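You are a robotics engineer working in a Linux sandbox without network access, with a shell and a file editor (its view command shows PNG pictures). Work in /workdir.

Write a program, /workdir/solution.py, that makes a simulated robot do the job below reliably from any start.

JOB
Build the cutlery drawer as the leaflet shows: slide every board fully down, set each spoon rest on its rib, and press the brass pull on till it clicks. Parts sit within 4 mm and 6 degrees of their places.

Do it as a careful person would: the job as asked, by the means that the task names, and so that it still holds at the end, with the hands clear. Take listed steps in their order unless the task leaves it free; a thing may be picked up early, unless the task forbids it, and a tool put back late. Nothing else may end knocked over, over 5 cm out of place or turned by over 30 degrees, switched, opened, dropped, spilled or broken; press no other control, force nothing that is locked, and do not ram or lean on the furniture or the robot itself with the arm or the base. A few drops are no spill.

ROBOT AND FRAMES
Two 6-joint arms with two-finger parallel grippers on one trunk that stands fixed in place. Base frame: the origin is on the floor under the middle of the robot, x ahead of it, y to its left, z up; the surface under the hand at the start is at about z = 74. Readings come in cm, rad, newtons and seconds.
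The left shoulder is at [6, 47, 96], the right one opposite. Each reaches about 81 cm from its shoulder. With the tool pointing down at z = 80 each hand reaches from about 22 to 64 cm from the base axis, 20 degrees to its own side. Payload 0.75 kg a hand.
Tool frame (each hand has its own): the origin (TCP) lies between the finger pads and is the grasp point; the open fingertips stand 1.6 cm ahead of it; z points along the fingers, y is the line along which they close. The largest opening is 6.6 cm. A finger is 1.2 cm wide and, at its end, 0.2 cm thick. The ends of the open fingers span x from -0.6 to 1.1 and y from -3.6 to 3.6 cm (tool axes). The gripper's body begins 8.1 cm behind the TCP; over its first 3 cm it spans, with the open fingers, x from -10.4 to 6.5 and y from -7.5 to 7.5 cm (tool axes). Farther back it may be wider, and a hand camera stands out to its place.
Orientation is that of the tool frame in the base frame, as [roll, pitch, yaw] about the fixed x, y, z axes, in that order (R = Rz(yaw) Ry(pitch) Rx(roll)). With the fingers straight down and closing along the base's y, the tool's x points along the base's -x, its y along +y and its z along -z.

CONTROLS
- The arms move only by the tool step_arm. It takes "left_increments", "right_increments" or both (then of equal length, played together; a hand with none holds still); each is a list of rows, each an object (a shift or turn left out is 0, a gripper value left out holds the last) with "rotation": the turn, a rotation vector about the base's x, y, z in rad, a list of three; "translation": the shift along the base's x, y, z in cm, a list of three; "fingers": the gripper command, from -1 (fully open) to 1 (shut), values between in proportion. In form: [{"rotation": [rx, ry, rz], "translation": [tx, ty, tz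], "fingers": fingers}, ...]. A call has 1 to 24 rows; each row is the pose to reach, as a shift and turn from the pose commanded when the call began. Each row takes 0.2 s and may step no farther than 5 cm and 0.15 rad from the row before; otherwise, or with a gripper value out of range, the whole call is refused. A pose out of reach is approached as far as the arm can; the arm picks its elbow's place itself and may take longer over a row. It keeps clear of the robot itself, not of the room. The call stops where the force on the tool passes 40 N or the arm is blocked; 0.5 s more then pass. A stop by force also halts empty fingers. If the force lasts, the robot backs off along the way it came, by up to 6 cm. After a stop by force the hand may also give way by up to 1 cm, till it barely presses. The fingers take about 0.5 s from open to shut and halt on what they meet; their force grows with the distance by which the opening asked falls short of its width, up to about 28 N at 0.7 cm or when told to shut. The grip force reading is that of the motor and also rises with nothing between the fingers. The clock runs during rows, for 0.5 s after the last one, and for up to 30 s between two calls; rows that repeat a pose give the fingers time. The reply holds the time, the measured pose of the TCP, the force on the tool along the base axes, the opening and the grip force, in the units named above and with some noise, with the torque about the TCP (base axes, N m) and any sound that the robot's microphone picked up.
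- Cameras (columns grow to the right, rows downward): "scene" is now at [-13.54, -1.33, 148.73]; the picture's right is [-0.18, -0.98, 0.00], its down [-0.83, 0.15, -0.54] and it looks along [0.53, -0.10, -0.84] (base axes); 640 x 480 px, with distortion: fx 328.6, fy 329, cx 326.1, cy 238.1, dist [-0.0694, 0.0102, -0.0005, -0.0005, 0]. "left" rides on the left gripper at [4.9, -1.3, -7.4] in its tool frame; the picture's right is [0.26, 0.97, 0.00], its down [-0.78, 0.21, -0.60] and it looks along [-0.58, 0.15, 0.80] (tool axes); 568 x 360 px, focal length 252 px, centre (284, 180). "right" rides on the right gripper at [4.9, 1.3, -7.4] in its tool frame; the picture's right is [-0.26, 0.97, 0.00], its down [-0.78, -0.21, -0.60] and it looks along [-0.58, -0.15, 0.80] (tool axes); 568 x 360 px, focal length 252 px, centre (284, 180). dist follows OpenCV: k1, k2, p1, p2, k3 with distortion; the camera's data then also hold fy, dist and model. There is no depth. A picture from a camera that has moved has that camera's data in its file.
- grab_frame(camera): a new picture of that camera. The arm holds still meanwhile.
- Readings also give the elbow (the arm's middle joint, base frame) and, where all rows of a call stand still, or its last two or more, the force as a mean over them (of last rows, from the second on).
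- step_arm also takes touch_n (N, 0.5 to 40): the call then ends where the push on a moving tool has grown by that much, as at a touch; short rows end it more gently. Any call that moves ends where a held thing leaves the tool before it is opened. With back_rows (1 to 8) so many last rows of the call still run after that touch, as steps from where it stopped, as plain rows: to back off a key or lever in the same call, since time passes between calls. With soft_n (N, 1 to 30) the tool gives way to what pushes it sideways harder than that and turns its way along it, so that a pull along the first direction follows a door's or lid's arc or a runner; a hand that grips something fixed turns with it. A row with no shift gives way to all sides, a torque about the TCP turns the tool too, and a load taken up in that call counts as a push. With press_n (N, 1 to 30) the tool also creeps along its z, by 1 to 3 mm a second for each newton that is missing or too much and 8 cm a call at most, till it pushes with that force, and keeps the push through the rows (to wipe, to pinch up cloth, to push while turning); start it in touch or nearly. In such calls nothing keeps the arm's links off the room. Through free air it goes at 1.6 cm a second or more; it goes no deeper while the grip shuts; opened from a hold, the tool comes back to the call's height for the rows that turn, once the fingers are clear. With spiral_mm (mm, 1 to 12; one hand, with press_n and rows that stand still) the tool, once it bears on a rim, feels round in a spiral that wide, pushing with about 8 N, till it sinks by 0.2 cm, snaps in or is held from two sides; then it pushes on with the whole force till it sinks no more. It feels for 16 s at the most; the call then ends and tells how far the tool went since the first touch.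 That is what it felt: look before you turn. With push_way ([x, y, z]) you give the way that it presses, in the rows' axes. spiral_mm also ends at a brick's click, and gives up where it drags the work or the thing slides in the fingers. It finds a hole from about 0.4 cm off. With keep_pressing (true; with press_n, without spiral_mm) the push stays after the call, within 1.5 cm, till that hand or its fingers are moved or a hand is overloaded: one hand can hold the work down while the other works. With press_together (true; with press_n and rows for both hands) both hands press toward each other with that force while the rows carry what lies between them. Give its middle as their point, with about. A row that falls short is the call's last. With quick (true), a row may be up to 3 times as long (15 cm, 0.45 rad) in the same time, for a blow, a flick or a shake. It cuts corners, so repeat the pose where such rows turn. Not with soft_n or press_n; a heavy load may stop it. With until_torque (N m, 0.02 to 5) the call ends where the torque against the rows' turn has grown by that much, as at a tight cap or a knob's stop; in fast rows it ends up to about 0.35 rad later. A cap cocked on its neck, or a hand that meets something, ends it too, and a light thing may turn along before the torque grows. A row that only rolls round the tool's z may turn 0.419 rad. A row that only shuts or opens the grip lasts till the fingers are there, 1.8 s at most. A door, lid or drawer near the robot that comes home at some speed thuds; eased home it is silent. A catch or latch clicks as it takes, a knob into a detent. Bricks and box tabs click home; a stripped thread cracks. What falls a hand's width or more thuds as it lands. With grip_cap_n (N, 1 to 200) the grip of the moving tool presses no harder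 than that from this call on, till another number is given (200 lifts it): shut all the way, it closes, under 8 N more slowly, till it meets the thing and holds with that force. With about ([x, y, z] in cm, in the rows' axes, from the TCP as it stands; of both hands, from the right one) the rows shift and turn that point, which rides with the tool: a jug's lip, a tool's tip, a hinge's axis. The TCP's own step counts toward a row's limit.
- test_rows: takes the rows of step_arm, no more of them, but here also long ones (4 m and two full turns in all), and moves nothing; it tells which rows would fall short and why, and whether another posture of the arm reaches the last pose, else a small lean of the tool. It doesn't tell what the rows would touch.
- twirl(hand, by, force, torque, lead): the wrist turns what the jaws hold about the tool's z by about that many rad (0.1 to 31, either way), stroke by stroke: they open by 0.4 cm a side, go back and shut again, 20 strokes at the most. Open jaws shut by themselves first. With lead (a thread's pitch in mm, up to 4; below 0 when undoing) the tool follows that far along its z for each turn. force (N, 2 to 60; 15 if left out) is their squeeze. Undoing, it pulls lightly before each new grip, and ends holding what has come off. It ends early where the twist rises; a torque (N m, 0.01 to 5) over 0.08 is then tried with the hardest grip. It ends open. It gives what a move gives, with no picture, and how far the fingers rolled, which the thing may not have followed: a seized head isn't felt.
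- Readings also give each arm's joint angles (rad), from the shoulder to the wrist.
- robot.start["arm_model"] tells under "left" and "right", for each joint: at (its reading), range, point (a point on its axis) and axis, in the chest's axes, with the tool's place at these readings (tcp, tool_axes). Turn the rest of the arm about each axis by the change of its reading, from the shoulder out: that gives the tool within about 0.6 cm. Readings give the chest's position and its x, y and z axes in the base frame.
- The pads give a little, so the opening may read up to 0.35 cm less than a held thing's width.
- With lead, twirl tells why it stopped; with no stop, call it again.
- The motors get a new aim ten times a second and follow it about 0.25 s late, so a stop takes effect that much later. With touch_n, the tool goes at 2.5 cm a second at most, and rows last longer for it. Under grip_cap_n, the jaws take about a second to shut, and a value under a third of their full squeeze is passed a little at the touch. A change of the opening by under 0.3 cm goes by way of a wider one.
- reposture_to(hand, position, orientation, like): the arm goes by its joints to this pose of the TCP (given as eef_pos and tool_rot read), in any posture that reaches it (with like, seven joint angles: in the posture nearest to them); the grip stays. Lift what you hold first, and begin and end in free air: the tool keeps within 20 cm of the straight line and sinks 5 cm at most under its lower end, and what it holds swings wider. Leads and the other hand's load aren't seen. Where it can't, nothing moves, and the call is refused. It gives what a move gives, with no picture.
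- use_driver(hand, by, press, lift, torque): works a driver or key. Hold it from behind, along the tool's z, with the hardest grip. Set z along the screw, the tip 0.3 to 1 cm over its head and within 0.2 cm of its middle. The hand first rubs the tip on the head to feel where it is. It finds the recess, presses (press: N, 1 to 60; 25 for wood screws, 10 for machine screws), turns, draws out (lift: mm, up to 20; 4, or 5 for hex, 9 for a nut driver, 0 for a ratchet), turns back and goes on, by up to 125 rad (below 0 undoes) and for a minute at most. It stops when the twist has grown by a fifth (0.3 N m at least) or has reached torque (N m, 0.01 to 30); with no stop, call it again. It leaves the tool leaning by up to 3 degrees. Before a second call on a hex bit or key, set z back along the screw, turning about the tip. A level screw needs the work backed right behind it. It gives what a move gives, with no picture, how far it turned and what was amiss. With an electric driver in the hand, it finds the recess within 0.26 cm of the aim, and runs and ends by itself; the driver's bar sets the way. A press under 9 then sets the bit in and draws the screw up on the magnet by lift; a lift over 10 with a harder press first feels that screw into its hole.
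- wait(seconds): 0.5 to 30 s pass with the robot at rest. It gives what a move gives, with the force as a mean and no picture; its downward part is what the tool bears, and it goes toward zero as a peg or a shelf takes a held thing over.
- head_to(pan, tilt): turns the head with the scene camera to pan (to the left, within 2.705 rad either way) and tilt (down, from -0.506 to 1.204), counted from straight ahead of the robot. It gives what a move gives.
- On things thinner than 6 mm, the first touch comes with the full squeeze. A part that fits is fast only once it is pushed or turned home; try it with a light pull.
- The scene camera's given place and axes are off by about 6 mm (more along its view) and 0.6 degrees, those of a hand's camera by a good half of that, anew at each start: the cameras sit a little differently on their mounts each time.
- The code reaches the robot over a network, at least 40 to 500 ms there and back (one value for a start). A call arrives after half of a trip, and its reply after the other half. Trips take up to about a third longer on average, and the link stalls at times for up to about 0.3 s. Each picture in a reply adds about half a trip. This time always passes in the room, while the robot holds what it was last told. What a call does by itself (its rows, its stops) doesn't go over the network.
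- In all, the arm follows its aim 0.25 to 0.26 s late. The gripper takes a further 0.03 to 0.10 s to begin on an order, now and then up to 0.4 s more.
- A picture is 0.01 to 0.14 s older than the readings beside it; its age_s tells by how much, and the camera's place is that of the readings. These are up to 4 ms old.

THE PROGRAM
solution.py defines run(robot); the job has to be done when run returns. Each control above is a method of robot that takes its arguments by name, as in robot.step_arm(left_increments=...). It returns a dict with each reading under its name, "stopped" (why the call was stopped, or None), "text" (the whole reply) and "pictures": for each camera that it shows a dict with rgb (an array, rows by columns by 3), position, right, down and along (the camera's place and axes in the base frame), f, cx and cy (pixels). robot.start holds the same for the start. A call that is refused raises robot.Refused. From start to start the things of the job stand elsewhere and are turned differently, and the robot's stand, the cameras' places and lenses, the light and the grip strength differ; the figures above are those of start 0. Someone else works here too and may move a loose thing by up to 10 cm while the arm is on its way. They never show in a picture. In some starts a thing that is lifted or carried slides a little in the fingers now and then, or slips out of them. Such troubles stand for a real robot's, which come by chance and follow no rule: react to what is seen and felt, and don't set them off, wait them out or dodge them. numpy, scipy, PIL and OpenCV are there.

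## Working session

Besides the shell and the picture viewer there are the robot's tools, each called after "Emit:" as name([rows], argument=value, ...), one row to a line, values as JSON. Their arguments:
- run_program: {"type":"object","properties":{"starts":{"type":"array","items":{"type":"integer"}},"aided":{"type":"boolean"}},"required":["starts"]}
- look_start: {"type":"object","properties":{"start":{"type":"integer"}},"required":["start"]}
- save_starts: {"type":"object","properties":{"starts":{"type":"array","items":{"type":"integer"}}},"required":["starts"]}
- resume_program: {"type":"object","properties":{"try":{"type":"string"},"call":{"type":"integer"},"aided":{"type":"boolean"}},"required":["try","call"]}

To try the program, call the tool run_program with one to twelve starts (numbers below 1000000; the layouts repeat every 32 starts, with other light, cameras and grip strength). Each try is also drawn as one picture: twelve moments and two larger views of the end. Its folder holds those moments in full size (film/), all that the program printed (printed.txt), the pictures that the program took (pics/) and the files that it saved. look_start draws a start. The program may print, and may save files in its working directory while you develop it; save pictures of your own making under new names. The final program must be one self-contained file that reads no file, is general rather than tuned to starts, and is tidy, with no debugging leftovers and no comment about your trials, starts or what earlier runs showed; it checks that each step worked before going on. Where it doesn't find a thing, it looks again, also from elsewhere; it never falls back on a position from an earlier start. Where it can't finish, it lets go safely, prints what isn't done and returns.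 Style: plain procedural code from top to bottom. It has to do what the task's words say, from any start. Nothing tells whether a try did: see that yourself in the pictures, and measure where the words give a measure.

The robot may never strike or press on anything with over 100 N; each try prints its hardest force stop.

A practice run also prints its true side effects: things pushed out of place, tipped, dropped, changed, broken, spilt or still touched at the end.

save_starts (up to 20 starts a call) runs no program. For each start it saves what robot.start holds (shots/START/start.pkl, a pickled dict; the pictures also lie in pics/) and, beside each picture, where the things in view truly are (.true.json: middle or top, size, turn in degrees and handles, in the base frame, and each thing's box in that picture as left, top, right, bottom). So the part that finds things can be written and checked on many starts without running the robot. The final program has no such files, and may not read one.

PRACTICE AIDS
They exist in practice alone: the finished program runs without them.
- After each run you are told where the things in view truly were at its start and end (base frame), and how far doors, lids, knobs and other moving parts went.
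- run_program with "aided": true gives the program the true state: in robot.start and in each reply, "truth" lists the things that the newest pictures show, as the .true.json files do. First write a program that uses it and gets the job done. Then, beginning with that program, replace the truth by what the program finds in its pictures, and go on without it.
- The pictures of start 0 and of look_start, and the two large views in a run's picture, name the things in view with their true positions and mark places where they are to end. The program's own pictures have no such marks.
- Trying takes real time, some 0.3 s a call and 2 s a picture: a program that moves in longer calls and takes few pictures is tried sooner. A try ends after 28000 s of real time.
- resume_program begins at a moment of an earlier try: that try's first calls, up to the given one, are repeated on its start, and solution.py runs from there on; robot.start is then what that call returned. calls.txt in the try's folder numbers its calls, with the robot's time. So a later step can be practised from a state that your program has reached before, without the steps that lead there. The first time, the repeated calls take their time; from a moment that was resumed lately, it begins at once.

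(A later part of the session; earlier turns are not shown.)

```bash
cd /workdir && cat src/d_vision.py src/e_track.py
```

```text
# ------------------------------------------------------------------ seeing

PLATE = solid([(-40, 18.0, -65, 65, 0, 83.5, ROBOT)])          # what the arms stand on
LIMB = solid([(-3.4, 3.4, -3.4, 3.4, -3, 33, ROBOT)])


def along(start, end):
    z = (end - start) / np.linalg.norm(end - start)
    x = np.cross(z, UP + 1e-3)
    x /= np.linalg.norm(x)
    return pose(np.array([x, np.cross(z, x), z]).T, start)


def arm_bodies(hand, q, opening):
    T, elbow, wrist, _ = links(hand, q)
    key = hand, round(opening, 2)
    if key not in GRIPPERS:
        GRIPPERS[key] = gripper(*key)
    return [(W.hand[hand], GRIPPERS[key], T @ W.hand[hand].T), (None, LIMB, along(elbow, wrist)),
            (None, LIMB, along(shoulder(hand), elbow))]


GRIPPERS = {}


def bodies():
    """Frame, shape and pose of all that a camera may see."""
    every = [(thing, thing.shape, place(thing)) for thing in W.things] + [(None, PLATE, np.eye(4))]
    for hand in HANDS:
        every += arm_bodies(hand, true_joints(hand), W.opening[hand])
    return every


def hit_pieces(pieces, origin, rays):
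    """Where and through which plane each ray enters each convex piece."""
    ahead = pieces[:, :, 3] - pieces[:, :, :3] @ origin.astype(np.float32)
    near = np.full((len(rays), len(pieces)), -1e9, np.float32)
    far, side = -near, np.zeros(near.shape, np.int8)
    for k in range(6):
        slope = rays @ pieces[:, k, :3].T
        slope[np.abs(slope) < 1e-9] = 1e-9
        t = ahead[:, k] / slope
        later = (slope < 0) & (t > near)
        near, side[later] = np.where(later, t, near), k
        far = np.where(slope < 0, far, np.minimum(far, t))
    return np.where((near < far) & (near > 1.0), near, np.inf), side


def cast(scene, origin, rays):
    """For each ray the distance, material and likely brightness of what it meets, and which body that is."""
    distance = np.where(rays[:, 2] < -1e-3, (TABLE_Z - origin[2]) / np.minimum(rays[:, 2], -1e-3), 1e4) + 3
    material, light, who = np.full(len(rays), TABLE), np.full(len(rays), ALBEDO[TABLE]), np.full(len(rays), -1)
    for n, (_, shape, T) in enumerate(scene):
        o, d = (origin - T[:3, 3]) @ T[:3, :3], (rays @ T[:3, :3] + 1e-9).astype(np.float32)
        ta, tb = (shape.low - o) / d, (shape.high - o) / d
        near, far = np.minimum(ta, tb).max(1), np.maximum(ta, tb).min(1)
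        i = np.flatnonzero((near < far) & (far > 0) & (near < distance))
        if not len(i):
            continue
        t, side = hit_pieces(shape.pieces, o, d[i])
        row, piece = np.arange(len(i)), t.argmin(1)
        nearer = t[row, piece] < distance[i]
        i, row, piece = i[nearer], row[nearer], piece[nearer]
        normal, stuff = shape.pieces[piece, side[row, piece], :3], shape.materials[piece]
        stuff = np.where((stuff == GREEN) & (np.abs(normal[:, 1]) < 0.5), WOOD, stuff)
        outside = (o + d[i] * t[row, piece, None] + 0.02 * normal)[:, None]
        deep = ((outside > shape.grooves[:, :, 0]) & (outside < shape.grooves[:, :, 1])).all(2).any(1)
        distance[i], material[i], who[i] = t[row, piece], stuff, n
        light[i] = ALBEDO[stuff] * np.where(deep, 0.4, 0.7 + 0.3 * np.clip(normal @ T[2, :3], 0, 1))
    return distance, material, light, who


def soft(x):
    return np.clip(0.5 + x, 0, 1)


def tints(image):
    """For each pixel and material, how much its colour speaks for that; colours count against the table's."""
    log = np.log(image + 4)
    red, yellow, light = log[..., 0] - log[..., 1], log[..., 1] - log[..., 2], log.mean(2)
    woody, glare = (np.hypot(red - 0.2, yellow - 0.33) < 0.13) & (light > 4.1), soft((light - 5.35) / 0.15)
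    woody |= woody.mean() < 0.02
    red, yellow, light = [x - np.median(x[woody]) for x in (red, yellow, light)]
    like = np.full(image.shape[:2] + (len(ALBEDO),), 0.5, np.float32)
    like[..., BRASS] = np.maximum(soft((yellow - 0.22) / 0.2), glare)
    like[..., GREEN] = soft((-0.19 - red) / 0.14) * soft((yellow - red - 0.07) / 0.14)
    like[..., PAPER] = soft((-0.14 - yellow) / 0.1) * soft((light - 0.1) / 0.3)
    like[..., TABLE] = soft((0.16 - np.hypot(red, yellow)) / 0.12) * soft((light + 0.55) / 0.4)
    like[..., WALNUT] = soft((red + 0.04) / 0.1) * soft((-0.42 - light) / 0.4)
    like[..., WOOD] = np.maximum(like[..., TABLE], glare)
    return like


def make_view(name, rgb):
    lens = W.lens[name]
    if lens.dist is not None:
        maps = cv2.initUndistortRectifyMap(lens.K, np.array(lens.dist, float), None, lens.K, lens.size, cv2.CV_32FC1)
        rgb = cv2.remap(rgb, *maps, cv2.INTER_CUBIC)
    image = cv2.GaussianBlur(rgb.astype(np.float32), (0, 0), 0.6)
    return SimpleNamespace(name=name, K=lens.K, size=lens.size, T=place(W.camera[name]), image=image, like=tints(image))


def take_view(name):
    return make_view(name, W.robot.grab_frame(camera=name)['pictures'][name]['rgb'])


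def project(view, points):
    c = (points - view.T[:3, 3]) @ view.T[:3, :3]
    return c[..., :2] / np.maximum(c[..., 2:], 0.1) * view.K[[0, 1], [0, 1]] + view.K[:2, 2], c


def pixel_rays(view, uv):
    d = np.c_[(uv - view.K[:2, 2]) / view.K[[0, 1], [0, 1]], np.ones(len(uv))] @ view.T[:3, :3].T
    return d / np.linalg.norm(d, axis=1, keepdims=True)


def edge_samples(view, scene, wanted, gap):
    """Visible points on the edges of the wanted frames' bodies, with the contrast expected across them."""
    chosen = [n for n, body in enumerate(scene) if body[0] in wanted]
    edges = np.concatenate([carry(scene[n][2], scene[n][1].edges) for n in chosen])
    owner = np.concatenate([[n] * len(scene[n][1].edges) for n in chosen])
    (width, height), K, eye = view.size, view.K, view.T[:3, 3]
    c = project(view, edges)[1]
    first, last = np.zeros(len(edges)), np.ones(len(edges))
    for border in ([K[0, 0], 0, K[0, 2] - 3], [-K[0, 0], 0, width - 4 - K[0, 2]],
                   [0, K[1, 1], K[1, 2] - 3], [0, -K[1, 1], height - 4 - K[1, 2]]):
        a, b = c[:, 0] @ border, c[:, 1] @ border
        t = a / np.where(np.abs(a - b) < 1e-9, 1e-9, a - b)
        first = np.where(a < 0, np.maximum(first, np.where(b < 0, 2, t)), first)
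        last = np.where((b < 0) & (a >= 0), np.minimum(last, t), last)
    k = np.flatnonzero(last > first)
    ends = edges[k, :1] + np.c_[first[k], last[k]][:, :, None] * (edges[k, 1:] - edges[k, :1])
    uv, c = project(view, ends)
    span = uv[:, 1] - uv[:, 0]
    length = np.linalg.norm(span, axis=1)
    count = np.where(length > 3, np.maximum(1, (length - 2) // gap), 0).astype(int)
    e = np.repeat(np.arange(len(k)), count)
    s = (np.arange(len(e)) - np.repeat(np.cumsum(count) - count, count) + 0.5) / count[e]
    in_space = s / c[e, 1, 2] / (s / c[e, 1, 2] + (1 - s) / c[e, 0, 2])
    points, uv = ends[e, 0] + in_space[:, None] * (ends[e, 1] - ends[e, 0]), uv[e, 0] + s[:, None] * span[e]
    far = np.linalg.norm(points - eye, axis=1)
    i = np.flatnonzero(cast(scene, eye, pixel_rays(view, uv))[0] > far - 0.03)
    e, tangent = e[i], span[e[i]] / length[e[i], None]
    normal, body = tangent[:, ::-1] * [-1, 1], owner[k[e]]
    beside = cast(scene, eye, pixel_rays(view, np.vstack([uv[i] - 1.5 * normal, uv[i] + 1.5 * normal])))
    distance, material, light, who = [x.reshape(2, -1) for x in beside]
    sign = np.where((material == STEEL).any(0), 0, np.log(light[1] / light[0]))
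    sign = np.where(np.isin(material, (BRASS, GREEN)).any(0) & (sign != 0), np.where(material[0] == material[1], 0.1, 1), sign)
    keep = ((distance > far[i] - 0.6) | (who == body)).all(0) & ~((material == ROBOT) & (who != body)).any(0)
    samples = dict(points=points[i], uv=uv[i], normal=normal, tangent=tangent, body=body, edge=k[e], sign=sign,
                   half=np.minimum(gap, length[e] / count[e] - 1) / 2, material=material.T, far=far[i])
    return SimpleNamespace(**{name: values[keep] for name, values in samples.items()})


def edge_profiles(view, S, reach):
    """Strength of the edges met at each pixel step along each sample's normal, and their place between pixels."""
    line = S.uv[:, None] + np.arange(-reach - 2, reach + 3)[:, None] * S.normal[:, None]
    colour = 0
    for k in (-0.75, -0.25, 0.25, 0.75):
        at = (line + (k * S.half[:, None] * S.tangent)[:, None]).astype(np.float32)
        colour = colour + cv2.remap(view.image, at[..., 0], at[..., 1], cv2.INTER_LINEAR, None, cv2.BORDER_REPLICATE) / 4
    slope, grey = (colour[:, 2:] - colour[:, :-2]) / 2, colour.mean(2)
    size = np.sqrt((slope ** 2).mean(2))
    before, middle, after = size[:, :-2], size[:, 1:-1], size[:, 2:]
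    peak = (middle >= after) & (middle > before)
    fraction = np.where(peak, (after - before) / (2 * np.maximum(2 * middle - after - before, 1e-6)), 0)
    contrast = 3 * middle / ((grey[:, 4:] + grey[:, :-4]) / 2 + 15)
    agrees = np.sign(slope[:, 1:-1].mean(2)) * S.sign[:, None]
    worth = np.where(np.abs(S.sign)[:, None] < 0.15, 0.6, np.where(agrees > 0, 1, np.where(agrees > -0.3, 0.4, 0.05)))
    for material in (BRASS, GREEN):
        i = np.flatnonzero((S.material == material).any(1))
        if len(i):
            like = cv2.remap(view.like[..., material], *line[i].astype(np.float32).transpose(2, 0, 1), cv2.INTER_LINEAR)
            like, inside = np.stack([like[:, :-4], like[:, 4:]]), (S.material[i] == material).T[..., None]
            worth[i] = 0.2 + 0.8 * np.clip(2 * np.where(inside, like, 1).min(0) - 1.4 * np.where(inside, 0, like).max(0), 0, 1)
    return np.where(peak, worth * contrast ** 2 / (contrast ** 2 + 0.005), 0), fraction


def attraction(strength, fraction, width):
    """For each half-pixel place on each normal: the score there, and the place of the edge that draws it."""
    steps = strength.shape[1]
    best = np.argsort(-strength, 1)[:, :max(3, steps // 4)]
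    heights = np.take_along_axis(strength, best, 1).astype(np.float32)
    peaks = (best + np.take_along_axis(fraction, best, 1)).astype(np.float32)
    x = np.arange(2 * steps - 1, dtype=np.float32) / 2
    score = np.zeros((len(best), len(x)), np.float32)
    aim = np.zeros_like(score)
    for height, peak in zip(heights.T[:, :, None], peaks.T[:, :, None]):
        value = height / (1 + ((x - peak) / width) ** 2) ** 2
        aim, score = np.where(value > score, peak, aim), np.maximum(value, score)
    return score, aim - steps // 2


def sample_twists(view, S):
    """How far each sample moves along its normal (pixels) for a twist of its body."""
    c, n = project(view, S.points)[1], S.normal * view.K[[0, 1], [0, 1]]
    g = np.c_[n / c[:, 2:], -(n * c[:, :2]).sum(1) / c[:, 2] ** 2] @ view.T[:3, :3].T
    return np.c_[g, np.cross(S.points, g)]


def sample_jacobian(view, scene, S):
    G, J, camera = sample_twists(view, S), np.zeros((len(S.uv), len(W.cov))), twist(W.camera[view.name])
    for n in np.unique(S.body):
        J[S.body == n] = G[S.body == n] @ (twist(scene[n][0]) - camera)
    return J


def sample_weights(view, S, scores):
    """The samples of one edge share most of their error."""
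    together = np.bincount(S.edge, scores)[S.edge]
    return scores / (0.12 + together * (0.06 + (0.015 * view.K[0, 0] / S.far) ** 2))


def align(J, now, profiles, widths, tries):
    """Best of several robust fits; the unknowns are in standard deviations and now is how far they have moved."""
    size, reach, rows = J.shape[1], profiles[0].shape[1] // 2, np.arange(len(J))
    outer = (J[:, :, None] * J[:, None]).reshape(len(J), -1)
    X = W.random.normal(size=(tries, size)) * W.random.uniform(0.3, 1.4, (tries, 1)) - now
    X[0] = 0
    for width in widths:
        (score, aim), trust = attraction(*profiles, width), 1 / (1 + width ** 2)
        for _ in range(3):
            moved = X.astype(np.float32) @ J.T
            at = np.clip(np.round(2 * (moved + reach)).astype(int), 0, 4 * reach)
            weight = score[rows, at] * (np.abs(moved) <= reach)
            curvature = trust * (weight @ outer).reshape(-1, size, size) + np.eye(size)
            pull = trust * (weight * (aim[rows, at] - moved)) @ J - now - X
            X = X + np.linalg.solve(curvature, pull[..., None])[..., 0]
        order = np.argsort(((X + now) ** 2).sum(1) - weight.sum(1))[:max(1, len(X) * 2 // 3)]
        X = X[order]
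    return X[0]


def fit(view, wanted):
    """Corrects the estimate till the edges of the wanted frames lie on those in the picture.

    Returns for each of them the share of its edges that was found (None if too little of it is in view),
    and a mean of these."""
    root = np.linalg.cholesky((W.cov + W.cov.T) / 2 + 1e-11 * np.eye(len(W.cov)))
    moved, reach = np.zeros(len(root)), None
    for stage in ('coarse', 'medium', 'fine', 'last'):
        view.T, scene = place(W.camera[view.name]), bodies()
        S = edge_samples(view, scene, wanted, 4.0 if stage in ('fine', 'last') or len(wanted) < 2 else 7.0)
        if len(S.uv) < 6:
            return [None] * len(wanted), 0
        J = sample_jacobian(view, scene, S) @ root
        if stage == 'last':
            break
        values, vectors = np.linalg.eigh(J.T @ J)
        basis = vectors[:, -int(np.clip((values > 0.05).sum(), 1, 18)):]
        if reach is None:
            reach = int(np.clip(3 * np.percentile(np.linalg.norm(J, axis=1), 90) + 2, 3, 60))
            tries = 1 if reach < 5 else 40 if reach < 12 else 150 if reach < 35 else 300
        else:
            reach, tries = min(reach, 8 if stage == 'medium' else 4), 1
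        widths = [w for w in (17, 12, 8, 5, 3, 2, 1.3) if w <= max(reach / 2.5, 2)]
        step = align((J @ basis).astype(np.float32), basis.T @ moved, edge_profiles(view, S, reach), widths, tries)
        step = basis @ (step + basis.T @ moved) - moved
        correct(root @ step)
        moved += step
    profiles = edge_profiles(view, S, 3)
    score, aim = (table[:, 6] for table in attraction(*profiles, 1.3))
    weights = sample_weights(view, S, score * score.clip(0, 0.4) / 0.4)
    narrowed = np.linalg.inv(J.T @ (J * weights[:, None]) + np.eye(len(root)))
    step = narrowed @ (J.T @ (weights * aim) - moved)
    correct(root @ step)
    W.cov, view.T, view.surprise = root @ narrowed @ root.T, place(W.camera[view.name]), np.linalg.norm(moved + step)
    score = attraction(*profiles, 1.3 if view.name == 'scene' else 2.2)[0][:, 6]
    expected = np.where(np.abs(S.sign) > 0.25, 1.0, np.where(S.sign == 0, 0.4, 0.3))
    owned = np.array([np.isin(S.body, [n for n, body in enumerate(scene) if body[0] is frame]) for frame in wanted])
    found, due = owned @ score, owned @ expected + 1e-6
    return [a / b if b > 4 else None for a, b in zip(found, due)], np.average(found / due, weights=np.sqrt(due))


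# ------------------------------------------------------------------ following the things

FOUND, CLEAR = 0.52, 0.68      # share of its edges from which a thing counts as seen, and as seen well
FIXED = ('left rack', 'right rack', 'stand', 'leaflet')
RESTING = spread((1, 1, 0.02), (0.1, 0.1, 5))


def new_thing(kind):
    thing = add_frame(None, np.eye(4), np.full(6, 1e-4), kind)
    thing.seat, thing.home, thing.share, thing.sure, thing.fallen = None, None, None, True, False
    return thing


def movables():
    return [thing for thing in W.things if thing.kind not in FIXED]


def in_shell():
    return [W.shell] + [thing for thing in W.things if thing.parent is W.shell]


def allow_motion(thing, amount):
    """Allows for a motion of the thing: by an amount of 1 as from a touch, by 3 as from a push or a slide."""
    play = min(amount, 1)
    if thing in W.held.values():
        sigma = spread((0.07 * amount ** 2, 0.01 * play, 0.12 * amount ** 2), (0.25 * play, 3 * amount, 0.12 * play))
        loosen(thing, sigma, inv(thing.T) @ shift(z=1.35))
        loosen(thing.parent, play * spread(0.015, 0.1), shift(z=-15))
    elif thing.seat is not None:
        half = thing.shape.high[0]
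        fade(thing, thing.home, np.sqrt(1 - play ** 2), spread((0.13, 0.05, 0.02), (0.5, 1 / half, 3 / half)))
    elif thing.kind not in FIXED:
        loosen(thing, amount * RESTING / 2, upright=True)


def match(view, wanted):
    """Fits the things to a picture, with more freedom where they or the camera have moved. Tells whether it fitted."""
    start, best, weak = snapshot(), None, []
    for freedom, shaken in ((0, False), (1, False), (0, True), (3, False), (3, True)):
        if best and (freedom and not weak or shaken and (best.mean > CLEAR or view.name not in HANDS)):
            continue
        restore(start)
        for thing in weak:
            allow_motion(thing, freedom)
        if shaken:
            at = W.arm[view.name].at
            W.cov[at, at] += np.diag(JOINT_OFFSETS / 2) ** 2
        shares, mean = fit(view, wanted)
        score = sum(share or 0 for share in shares) + mean - 0.05 * np.sqrt(freedom) * (1 + len(weak)) - 0.15 * shaken
        if best is None or score > best.score:
            best = SimpleNamespace(score=score, shares=shares, mean=mean, state=snapshot())
        poor = [thing for thing, share in zip(wanted, best.shares) if thing.seat is None and thing is not W.held.get(view.name)
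                and share is not None and share < (FOUND + 0.08 if freedom else CLEAR)]
        weak += [thing for thing in poor if thing not in weak]
        if not poor and best.mean > CLEAR:
            break
    restore(best.state)
    for thing, share in zip(wanted, best.shares):
        thing.share = share
    if any(thing.share is not None and thing.share < FOUND - 0.1 * (thing not in weak) for thing in wanted):
        restore(start)
        seen = [thing for thing in wanted if is_seen(thing)]
        best.mean = fit(view, seen)[1] if seen else 0
    view.mean = best.mean
    if best.mean < FOUND + 0.08:
        restore(start)
        for thing in wanted:
            thing.share = thing.share and min(thing.share, FOUND - 0.01)
    return best.mean >= FOUND + 0.08


def look(camera, wanted=None):
    wanted = wanted or movables()
    for thing in wanted:
        allow_motion(thing, 0.05)
    return match(take_view(camera), wanted)


def is_seen(thing):
    return (thing.share or 0) >= FOUND


def fit_afresh(view, wanted, enough):
    """The best of several fits, for a camera whose pose is hardly known. Tells whether it has been taken."""
    start, results = snapshot(), []
    for _ in range(8):
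        restore(start)
        results.append((fit(view, wanted)[1], snapshot()))
        if results[-1][0] > enough + 0.12:
            break
    share, state = max(results, key=lambda result: result[0])
    restore(state if share > enough else start)
    return share > enough
```

```bash
cd /workdir && cat src/e_yfind.py src/f_motion.py
```

```text
# ------------------------------------------------------------------ finding the things

DIRECTIONS = 12


def pixel_grid(left, top, right, bottom, stride):
    return np.stack(np.meshgrid(np.arange(left, right, stride), np.arange(top, bottom, stride)), -1).astype(float)


def evidence(view):
    """How well each pixel suits an edge of each direction, each material, and all but each material.

    What is known to be something else, and the picture's border, speak neither for nor against."""
    light = np.log(view.image.mean(2) + 15)
    slope, maps = (cv2.Sobel(light, cv2.CV_32F, 1, 0) + 1j * cv2.Sobel(light, cv2.CV_32F, 0, 1)) / 8, []
    for k in range(DIRECTIONS):
        turned = slope * np.exp(-2j * np.pi * k / DIRECTIONS)
        contrast = 3 * np.maximum(turned.real - np.abs(turned.imag), 0).astype(np.float32)
        maps.append(cv2.dilate(contrast ** 2 / (contrast ** 2 + 0.008), np.ones((3, 3))))
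    maps = np.concatenate([maps, view.like.transpose(2, 0, 1), 1 - view.like.transpose(2, 0, 1)])
    grid = pixel_grid(0, 0, *view.size, 2)
    material = cast(bodies(), view.T[:3, 3], pixel_rays(view, grid.reshape(-1, 2)))[1].reshape(grid.shape[:2])
    known = cv2.resize((material != TABLE).astype(np.uint8), view.size, interpolation=cv2.INTER_NEAREST)
    known[[0, -1]] = known[:, [0, -1]] = 1
    known = cv2.dilate(known, np.ones((3, 3))) > 0
    for material in (BRASS, GREEN):
        maps[DIRECTIONS + material, known] = np.maximum(maps[DIRECTIONS + material, known], 0.3)
    plain = [k for k in range(len(maps)) if k - DIRECTIONS not in (BRASS, GREEN)]
    maps[plain] = np.where(known, 0.35, maps[plain])
    return maps


def template(view, scene):
    """Points on the bodies' edges, on their faces and round them, with the map of evidence that each should suit."""
    corners = project(view, np.vstack([carry(T, shape.outline) for _, shape, T in scene]))[0]
    low, high = corners.min(0), corners.max(0)
    stride = max(1.0, (high - low).max() / 40)
    S = edge_samples(view, scene, [None], 2.5 * stride)
    plain = (np.abs(S.sign) > 0.2) & ~np.isin(S.material, (BRASS, GREEN)).any(1)
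    heading = np.arctan2(S.normal[:, 1] * S.sign, S.normal[:, 0] * S.sign)[plain]
    alike = (np.cos(heading[:, None] - heading) ** 8).sum(1)
    groups = [(S.points[plain], np.round(heading * DIRECTIONS / 2 / np.pi).astype(int) % DIRECTIONS, alike ** -0.8)]
    grid = pixel_grid(*(low - 5 * stride), *(high + 5 * stride), stride)
    rays = pixel_rays(view, grid.reshape(-1, 2))
    distance, material, _, who = cast(scene, view.T[:3, 3], rays)
    points = view.T[:3, 3] + rays * (distance - 3 * (who < 0))[:, None]
    main = np.bincount(material[who >= 0], minlength=2)[1:].argmax() + 1
    if main in (GREEN, WALNUT, BRASS, PAPER) and (material == main).sum() > 0.15 * (who >= 0).sum():
        inside = material == main
        away = ndimage.distance_transform_edt(who.reshape(grid.shape[:2]) < 0).ravel()
        for chosen, index in ((inside, main), ((away > 1.2) & (away < 2.5), len(ALBEDO) + main)):
            chosen = W.random.permutation(np.flatnonzero(chosen))[:50]
            groups.append((points[chosen], np.full(len(chosen), DIRECTIONS + index), np.ones(len(chosen))))
    groups = [(points, index, weights / weights.sum()) for points, index, weights in groups if len(index) > 3]
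    points, index, weights = [np.concatenate(column) for column in zip(*groups)] or [None] * 3
    return (points, index, weights / len(groups)) if groups else None


def likely_poses(view, parts, turns, area, count):
    """The poses in the area (x, x, y, y) at which the parts, each a shape and a pose, best suit the picture."""
    view.T = place(W.camera[view.name])
    maps, middle, found = evidence(view), np.array([np.mean(area[:2]), np.mean(area[2:]), TABLE_Z]), []
    size = parts[0][0].radius
    stride = np.linalg.norm(middle - view.T[:3, 3]) / view.K[0, 0] * (1.6 if size < 5 else 2.5)
    shifts = np.pad(pixel_grid(*np.array(area)[[0, 2, 1, 3]], stride).reshape(-1, 2) - middle[:2], ((0, 0), (0, 1)))
    seen_shifts = (shifts @ view.T[:3, :3]).astype(np.float32)
    for turn in turns:
        T = shift(*middle) @ turn
        marks = template(view, [(None, shape, T @ within) for shape, within in parts])
        if marks is None:
            continue
        c = project(view, marks[0])[1].astype(np.float32)
        depth = np.maximum(c[:, 2] + seen_shifts[:, 2:], 1)
        u, v = [((c[:, a] + seen_shifts[:, a:a + 1]) / depth * view.K[a, a] + view.K[a, 2] + 0.5).clip(0, view.size[a] - 1)
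                for a in (0, 1)]
        score = maps[marks[1], v.astype(int), u.astype(int)] @ marks[2]
        for _ in range(count):
            best = score.argmax()
            found.append((score[best], shift(*shifts[best]) @ T))
            score[np.linalg.norm(shifts - shifts[best], axis=1) < 2] = 0
    chosen = []
    for score, T in sorted(found, key=lambda entry: -entry[0]):
        if len(chosen) < count and all(np.linalg.norm(offset(T, U) * [1, 1, 1, 7, 7, 3]) > 2.5 for _, U in chosen):
            chosen.append((score, T))
    return chosen


def headings(span, stride, middle=0, z=0.0):
    return [pose(rot_z(a), (0, 0, z)) for a in np.radians(middle + np.arange(-span / 2, span / 2, stride))]


def lose(thing):
    W.things = [other for other in W.things if thing not in (other, other.parent)]
    if thing not in W.missing:
        W.missing.append(thing)


def suppose(thing, view, T, play):
    """Takes it that the thing is where the camera sees T, within this play (cm, degrees) of its height and lean."""
    put(thing, W.camera[view.name], inv(view.T) @ T, spread(0.5, 15))
    loosen(thing, spread((0, 0, 6), 0), inv(T) @ along(T[:3, 3], view.T[:3, 3]))
    attach(thing, None)
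    constrain(thing, None, T, spread((50, 50, play[0]), (play[1], play[1], min(15, 45 / thing.shape.radius))), upright=True)


def turned_apart(kind, A, B):
    turns = (0, np.pi) if kind in EITHER_WAY else (0,)
    return min(np.linalg.norm(offset(A, B @ pose(rot_z(turn)))[3:]) for turn in turns)


def find(thing, view, turns, area, play, least):
    """Searches the picture for the thing, and together with the parts that stand in it. Tells whether it is there.

    The thing's lead tells by how much it suits the picture better than when it is turned otherwise."""
    parts = [child for child in W.frames if child.parent is thing and child not in W.missing]
    lose(thing)
    shapes = [(thing.shape, np.eye(4))] + [(part.shape, part.T) for part in parts]
    candidates = likely_poses(view, shapes, turns, area, 10 if thing.kind == 'pull' or thing.fallen else 6)
    known, start, others = W.things, snapshot(), obstacles()
    W.things, results = known + [thing] + parts, [(0, start, np.eye(4))]
    for score, T in candidates:
        if score > max(candidates[0][0] - 0.13, 0.45):
            restore(start)
            view.T = place(W.camera[view.name])
            suppose(thing, view, T, play)
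            wanted = parts + [thing] * (thing.kind not in FIXED)
            share = fit(view, wanted)[1] if wanted else score
            if thing.kind in FIXED or room(np.r_[carry(place(thing), thing.shape.middle), 0][None], others, 0) > 0.3:
                results.append(((min(share, 1.1) + score) / 2, snapshot(), place(thing)))
    thing.share, state, T = max(results, key=lambda result: result[0])
    thing.lead = min([0.12] + [thing.share - share for share, _, U in results if turned_apart(thing.kind, T, U) > 0.25])
    restore(state if thing.share > least else start)
    if thing.share > least:
        W.missing.remove(thing)
    else:
        W.things = known
    return thing.share > least


def resting(kind, fallen):
    """The ways in which a part can stand on the table (the pull also tipped onto its lip) and, once fallen, lie on it."""
    shape, poses = SHAPES[kind], []
    turns = [np.eye(3)] + [rot_x(0.4)] * (kind == 'pull')
    turns += [rot_x(QUARTER), rot_x(-QUARTER), rot_x(np.pi), rot_y(QUARTER), rot_y(-QUARTER)] * fallen
    for R in turns:
        corners = (shape.outline - shape.middle) @ R.T
        if R[2, 2] > 0.9 or np.ptp(corners[:, 2]) < 3.2 * np.ptp(corners[:, :2], axis=0).min():
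            span = 180 if abs(R[2, 2]) > 0.9 and kind in EITHER_WAY else 360
            poses += [T @ pose(R, (0, 0, -corners[:, 2].min())) @ shift(*-shape.middle)
                      for T in headings(span, min(15, 80 / shape.radius))]
    return poses


def around(point, reach):
    return point[0] - reach, point[0] + reach, point[1] - reach, point[1] + reach


def table_edge(view):
    """From how far ahead the table is seen."""
    grid = pixel_grid(18, -45, 45, 45, 0.5)
    u, v = project(view, np.dstack([grid, np.full(grid.shape[:2], TABLE_Z)]))[0].astype(np.float32).transpose(2, 0, 1)
    table = cv2.remap(view.like[..., TABLE], u, v, cv2.INTER_LINEAR).mean(0)
    return grid[0, np.argmax(table > 0.6 * table.max()), 0]


# ------------------------------------------------------------------ room to move
# Hands, arms and loads are sets of spheres (x, y, z, radius); the things are boxes.

def hand_spheres(hand, opening):
    spheres = [(5.9, 1.5 * MIRROR[hand], -8, 1.7)] + [(x, 0, -12.6, 3.0) for x in (-4, -6.3, -8.6)]
    spheres += [(x, y, -9.5, 1.8) for x in (-1.1, 1.3) for y in np.linspace(-6, 6, 6)]
    spheres += [(0, 0, z, 3.7) for z in (-13, -17, -21)]
    for back in (0.15, 0.5, 0.95, 1.5, 2.2, 3.0, 4.0, 5.2, 6.6, 8.2):
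        radius = 0.1 + 0.17 * back
        for x in np.linspace(radius - 0.35 - 0.33 * min(back, 7), 0.8 + 0.21 * back - radius, 3):
            spheres += [(x, s * (opening / 2 + 0.09 * back + radius), 1.62 - back, radius) for s in (-1, 1)]
    return np.array(spheres)


def moved(T, spheres):
    """The spheres at one or many poses."""
    points = spheres[:, :3] @ np.swapaxes(T[..., :3, :3], -1, -2) + T[..., None, :3, 3]
    return np.concatenate([points, np.broadcast_to(spheres[:, 3:], points.shape[:-1] + (1,))], -1)


def arm_spheres(hand, joints):
    """Spheres of the arm, the hand and what it holds, for a list of postures."""
    riding, load = hand_spheres(hand, W.opening[hand]), W.held[hand]
    if load:
        riding = np.vstack([riding, np.pad(carry(load.T, load.shape.outline), ((0, 0), (0, 1)))])
    tool, elbow, wrist = [np.array(x) for x in zip(*[links(hand, q)[:3] for q in joints])]
    limbs = [a + (elbow - a) * share for a in (wrist, shoulder(hand)) for share in np.linspace(0.15, 1, 6)]
    return np.concatenate([moved(tool, riding), np.pad(np.stack(limbs, 1), ((0, 0), (0, 0), (0, 1)), constant_values=4.5)], 1)


def box_distance(points, low, high):
    beyond = np.maximum(low - points, points - high)
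    return np.sqrt((np.maximum(beyond, 0) ** 2).sum(-1)) + np.minimum(beyond.max(-1), 0)


def obstacles(but=()):
    standing = [thing for thing in W.things if thing not in but and thing not in W.held.values()]
    return [(thing.shape, place(thing)) for thing in standing] + [(PLATE, np.eye(4))]


def room(spheres, things, floor=TABLE_Z):
    """For each set of spheres, its least distance from the table and from the things."""
    points, radius = spheres[..., :3], spheres[..., 3]
    gap = points[..., 2] - floor
    for shape, T in things:
        local = (points - T[:3, 3]) @ T[:3, :3]
        distance = box_distance(local, shape.low, shape.high)
        near = distance - radius < 3
        distance[near] = box_distance(local[near][:, None], shape.boxes[:, :, 0], shape.boxes[:, :, 1]).min(1)
        gap = np.minimum(gap, distance)
    return (gap - radius).min(-1)


def apart(spheres, others):
    """For each set of spheres, its least distance from the others; an arm's place is less sure than a thing's."""
    others = others[(others[:, 3] > 1) | (np.arange(len(others)) % 3 == 0)]
    return np.array([(cdist(s[:, :3], others[:, :3]) - s[:, 3:] - others[:, 3]).min() for s in spheres]) - 1.5


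def arm_room(hand, joints):
    spheres, other = arm_spheres(hand, joints), OTHER[hand]
    return np.minimum(room(spheres, obstacles()), apart(spheres, arm_spheres(other, [true_joints(other)])[0]))


# ------------------------------------------------------------------ moving

def finger_command(opening):
    return float(np.clip(1 - opening / 3.3, -1, 1))


def step(hand, rows, **options):
    read(W.robot.step_arm(**{hand + '_increments': rows}, **options))
    return not W.reply['stopped'] and 'out of reach' not in W.reply['text']


def send(hand, aims, opening=None, **options):
    """Commands the tool through these poses, a row or more for each. Tells whether it ran to the end."""
    poses = [W.aim[hand]]
    for T in aims:
        start, way = poses[-1], offset(poses[-1], T)
        count = int(max(np.linalg.norm(way[:3]) / 4.5, np.linalg.norm(way[3:]) / 0.135)) + 1
        poses += [between(start, T, (k + 1) / count) for k in range(count)]
    poses = poses[1:]
    while poses:
        start, rows = W.aim[hand], []
        for T in poses[:24]:
            turn = rotvec(T[:3, :3] @ start[:3, :3].T)
            if np.linalg.norm(turn) > 1.5:
                break
            rows.append({'translation': (T[:3, 3] - start[:3, 3]).tolist(), 'rotation': turn.tolist()})
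            if opening is not None:
                rows[-1]['fingers'] = finger_command(opening)
        if not step(hand, rows, **options):
            W.aim[hand] = tool_at(hand, W.q[hand] + W.friction[hand][:, 0])
            return False
        W.aim[hand], poses = poses[len(rows) - 1], poses[len(rows):]
    return True


def learn_friction(hand, behind, direction, distance):
    """Takes in by how much the joints that have just moved are behind their commands."""
    drift = np.stack([np.full(6, 0.015), DEAD_BAND / 4], 1) ** 2 * (distance + 0.005)
    cov, H = W.friction_cov[hand] + drift[:, None] * np.eye(2), np.stack([np.abs(direction), direction], 1)
    reach = (cov @ H[:, :, None])[..., 0]
    gain = reach / ((reach * H).sum(1) + 0.0015 ** 2)[:, None]
    W.friction[hand] += gain * np.clip(behind - (W.friction[hand] * H).sum(1), -0.03, 0.03)[:, None]
    W.friction[hand][:, 1] = W.friction[hand][:, 1].clip(DEAD_BAND / 3, DEAD_BAND * 2)
    W.friction_cov[hand] = cov - gain[:, :, None] * reach[:, None]


def drive(hand, path, opening=None, free=True):
    """Leads the joints along the path, with commands that allow for their sag and friction; in free air it learns these.

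    Small steps of the command are followed only roughly, so it ends with a twitch of the last joint. After that
    the big joints are relieved, or they would creep on."""
    (sag, band), start, path = W.friction[hand].T, W.q[hand], np.array(path) - W.arm[hand].T
    path = np.vstack([path, path[-1], path[-1] + [0, 0, 0, 0, 0, 0.03], path[-1]])
    lead, commands = np.zeros(6), []
    for before, goal in zip(np.vstack([start, path]), path):
        lead = np.clip(lead + 6 * (goal - before), -band, band)
        commands.append(goal + sag + lead)
    if not send(hand, [tool_at(hand, q) for q in commands + [commands[-1] - lead * [1, 1, 1, 0, 0, 0]]], opening):
        return False
    gone = W.q[hand] - start
    direction = np.where(np.abs(lead) > 0.95 * band, np.sign(lead), np.sign(gone) * (np.abs(gone) > 0.003))
    learn_friction(hand, commands[-1] - W.q[hand], direction * free, np.linalg.norm(gone))
    return True


def paced(hand, corners, pace):
    """Postures, one a row, along straight joint moves between the corners, easing in and out."""
    dense = np.vstack([np.linspace(a, b, 12, endpoint=False) for a, b in zip(corners, corners[1:])] + [corners[-1]])
    tools = [tool_at(hand, q) for q in dense]
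    steps = np.array([offset(a, b) for a, b in zip(tools, tools[1:])])
    length = np.r_[0, np.cumsum(np.max([np.linalg.norm(steps[:, :3], axis=1) / 4, np.linalg.norm(steps[:, 3:], axis=1) / 0.125,
                                        np.abs(np.diff(dense, axis=0)).max(1) / 0.14], 0) + 1e-9)]
    count = int(length[-1] / pace) + 3
    speed = np.minimum(np.minimum(np.arange(count) + 1, count - np.arange(count)), 3.0)
    return np.array([np.interp(np.cumsum(speed) / speed.sum() * length[-1], length, joint) for joint in dense.T]).T


def raised(q, angle):
    return np.clip(q + angle * np.array([0, -1, 0, 0, np.cos(q[3]), 0]), JOINT_LOW, JOINT_HIGH)


def above(hand, T, height):
    """A posture with the hand about this high over T."""
    straight = max([z for z in np.linspace(0, height, 8) if joints_for(hand, shift(z=z) @ T)[1] > 0], default=0)
    return raised(joints_for(hand, shift(z=straight) @ T)[0], (height - straight) / 50)


def in_the_clear(hand, postures, ends):
    """Which postures keep their distance; near the ends of a way they need not keep more than these do."""
    needed = np.min([np.abs(postures - q).max(1) * 6 + gap - 0.3 for q, gap in ends], 0)
    return arm_room(hand, postures) > np.minimum(needed, 2.5)


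def route(hand, goal):
    """Corners of a joint path to the goal that keeps clear of everything, or None."""
    start = true_joints(hand)
    ends = list(zip((start, goal), arm_room(hand, [start, goal])))
    if ends[1][1] < 0:
        return None
    stops = [raised(q, angle) for q in (start, goal) for angle in (0.1, 0.25, 0.45)] + [PARKED]
    stops += [above(hand, tool_at(hand, q), height) for q in (start, goal) for height in (4, 9)]
    for q in (start, goal, (start + goal) / 2):
        stops += [raised(q + W.random.normal(size=6) * [0.25, 0.15, 0.3, 0.2, 0.3, 0.5], 0.2) for _ in range(14)]
    stops = np.array(stops)
    stops = np.vstack([start, goal, stops[in_the_clear(hand, stops, ends)]])
    length, tested = cdist(stops, stops, w=[2, 3, 2, 1, 1, 0.5]) + 0.1, set()
    for _ in range(120):
        before, path = dijkstra(length, indices=0, return_predecessors=True)[1], [1]
        while before[path[0]] >= 0:
            path.insert(0, before[path[0]])
        for leg in sorted(set(zip(path, path[1:])) - tested):
            if not in_the_clear(hand, paced(hand, stops[list(leg)], 0.5), ends).all():
                length[leg] = length[leg[::-1]] = 0
                break
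            tested.add(leg)
        else:
            return stops[path] if len(path) > 1 else None
    return None


def travel(hand, goal, opening=None):
    """Takes the arm to a posture, sending the other one away if it is in the way."""
    if np.abs(goal - true_joints(hand)).max() < 0.03:
        return True
    corners, other = route(hand, goal), OTHER[hand]
    if corners is None and not W.held[other] and route(other, PARKED) is not None:
        park(other)
        corners = route(hand, goal)
    return corners is not None and drive(hand, paced(hand, corners, 0.75 if W.held[hand] else 1.0), opening)


def park(hand):
    """Takes the arm out of the way. There the robot is told the pose outright, so that its command is known exactly."""
    if np.abs(PARKED - true_joints(hand)).max() > 0.1 and travel(hand, PARKED):
        T = tool_at(hand, PARKED)
        angles = np.array([np.arctan2(T[2, 1], T[2, 2]), -np.arcsin(T[2, 0]), yaw_of(T)])
        read(W.robot.reposture_to(hand=hand, position=T[:3, 3].tolist(), orientation=angles.tolist(),
                                  like=np.insert(PARKED, 2, 0).tolist()))
        W.aim[hand], W.friction[hand][:, 0] = T, SAG


def joints_to(hand, frame, T, q=None):
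    """The posture, near the present one, that brings the hand or what it holds to T."""
    return joints_near(hand, T @ inv(place_in(frame, W.arm[hand])), true_joints(hand) if q is None else q)


def line(hand, frame, T, stride):
    """Postures that take the hand or what it holds straight to T, by about stride a row."""
    start, path = place(frame), [true_joints(hand)]
    way = offset(start, T)
    count = int(max(np.linalg.norm(way[:3]), 20 * np.linalg.norm(way[3:])) / stride) + 1
    for k in range(count):
        path.append(joints_to(hand, frame, between(start, T, (k + 1) / count), path[-1]))
    return path[1:]


def glide(hand, frame, T, stride=1.0, opening=None, free=True):
    return drive(hand, line(hand, frame, T, stride), opening, free)


def settle(hand, frame, T, tolerance, tries=4):
    """Brings the hand or what it holds to T within the tolerance. Where it can, it uses the wrist, which sticks least."""
    for _ in range(tries):
        now, q = place(frame), true_joints(hand)
        miss = offset(now, T) / tolerance
        if np.abs(miss).max() < 1:
            return True
        J = np.kron(np.eye(2), now[:3, :3].T) @ joint_twists(hand, q, now[:3, 3]) / tolerance[:, None]
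        turn = np.linalg.lstsq(J[:, 3:], miss, rcond=None)[0]
        if np.abs(miss - J[:, 3:] @ turn).max() < 0.85:
            drive(hand, [q + np.r_[0, 0, 0, turn]])
        else:
            drive(hand, line(hand, frame, T, 0.5))
    return np.abs(offset(place(frame), T) / tolerance).max() < 1


def set_fingers(hand, opening):
    step(hand, [{'fingers': finger_command(opening)}] * 2)
```

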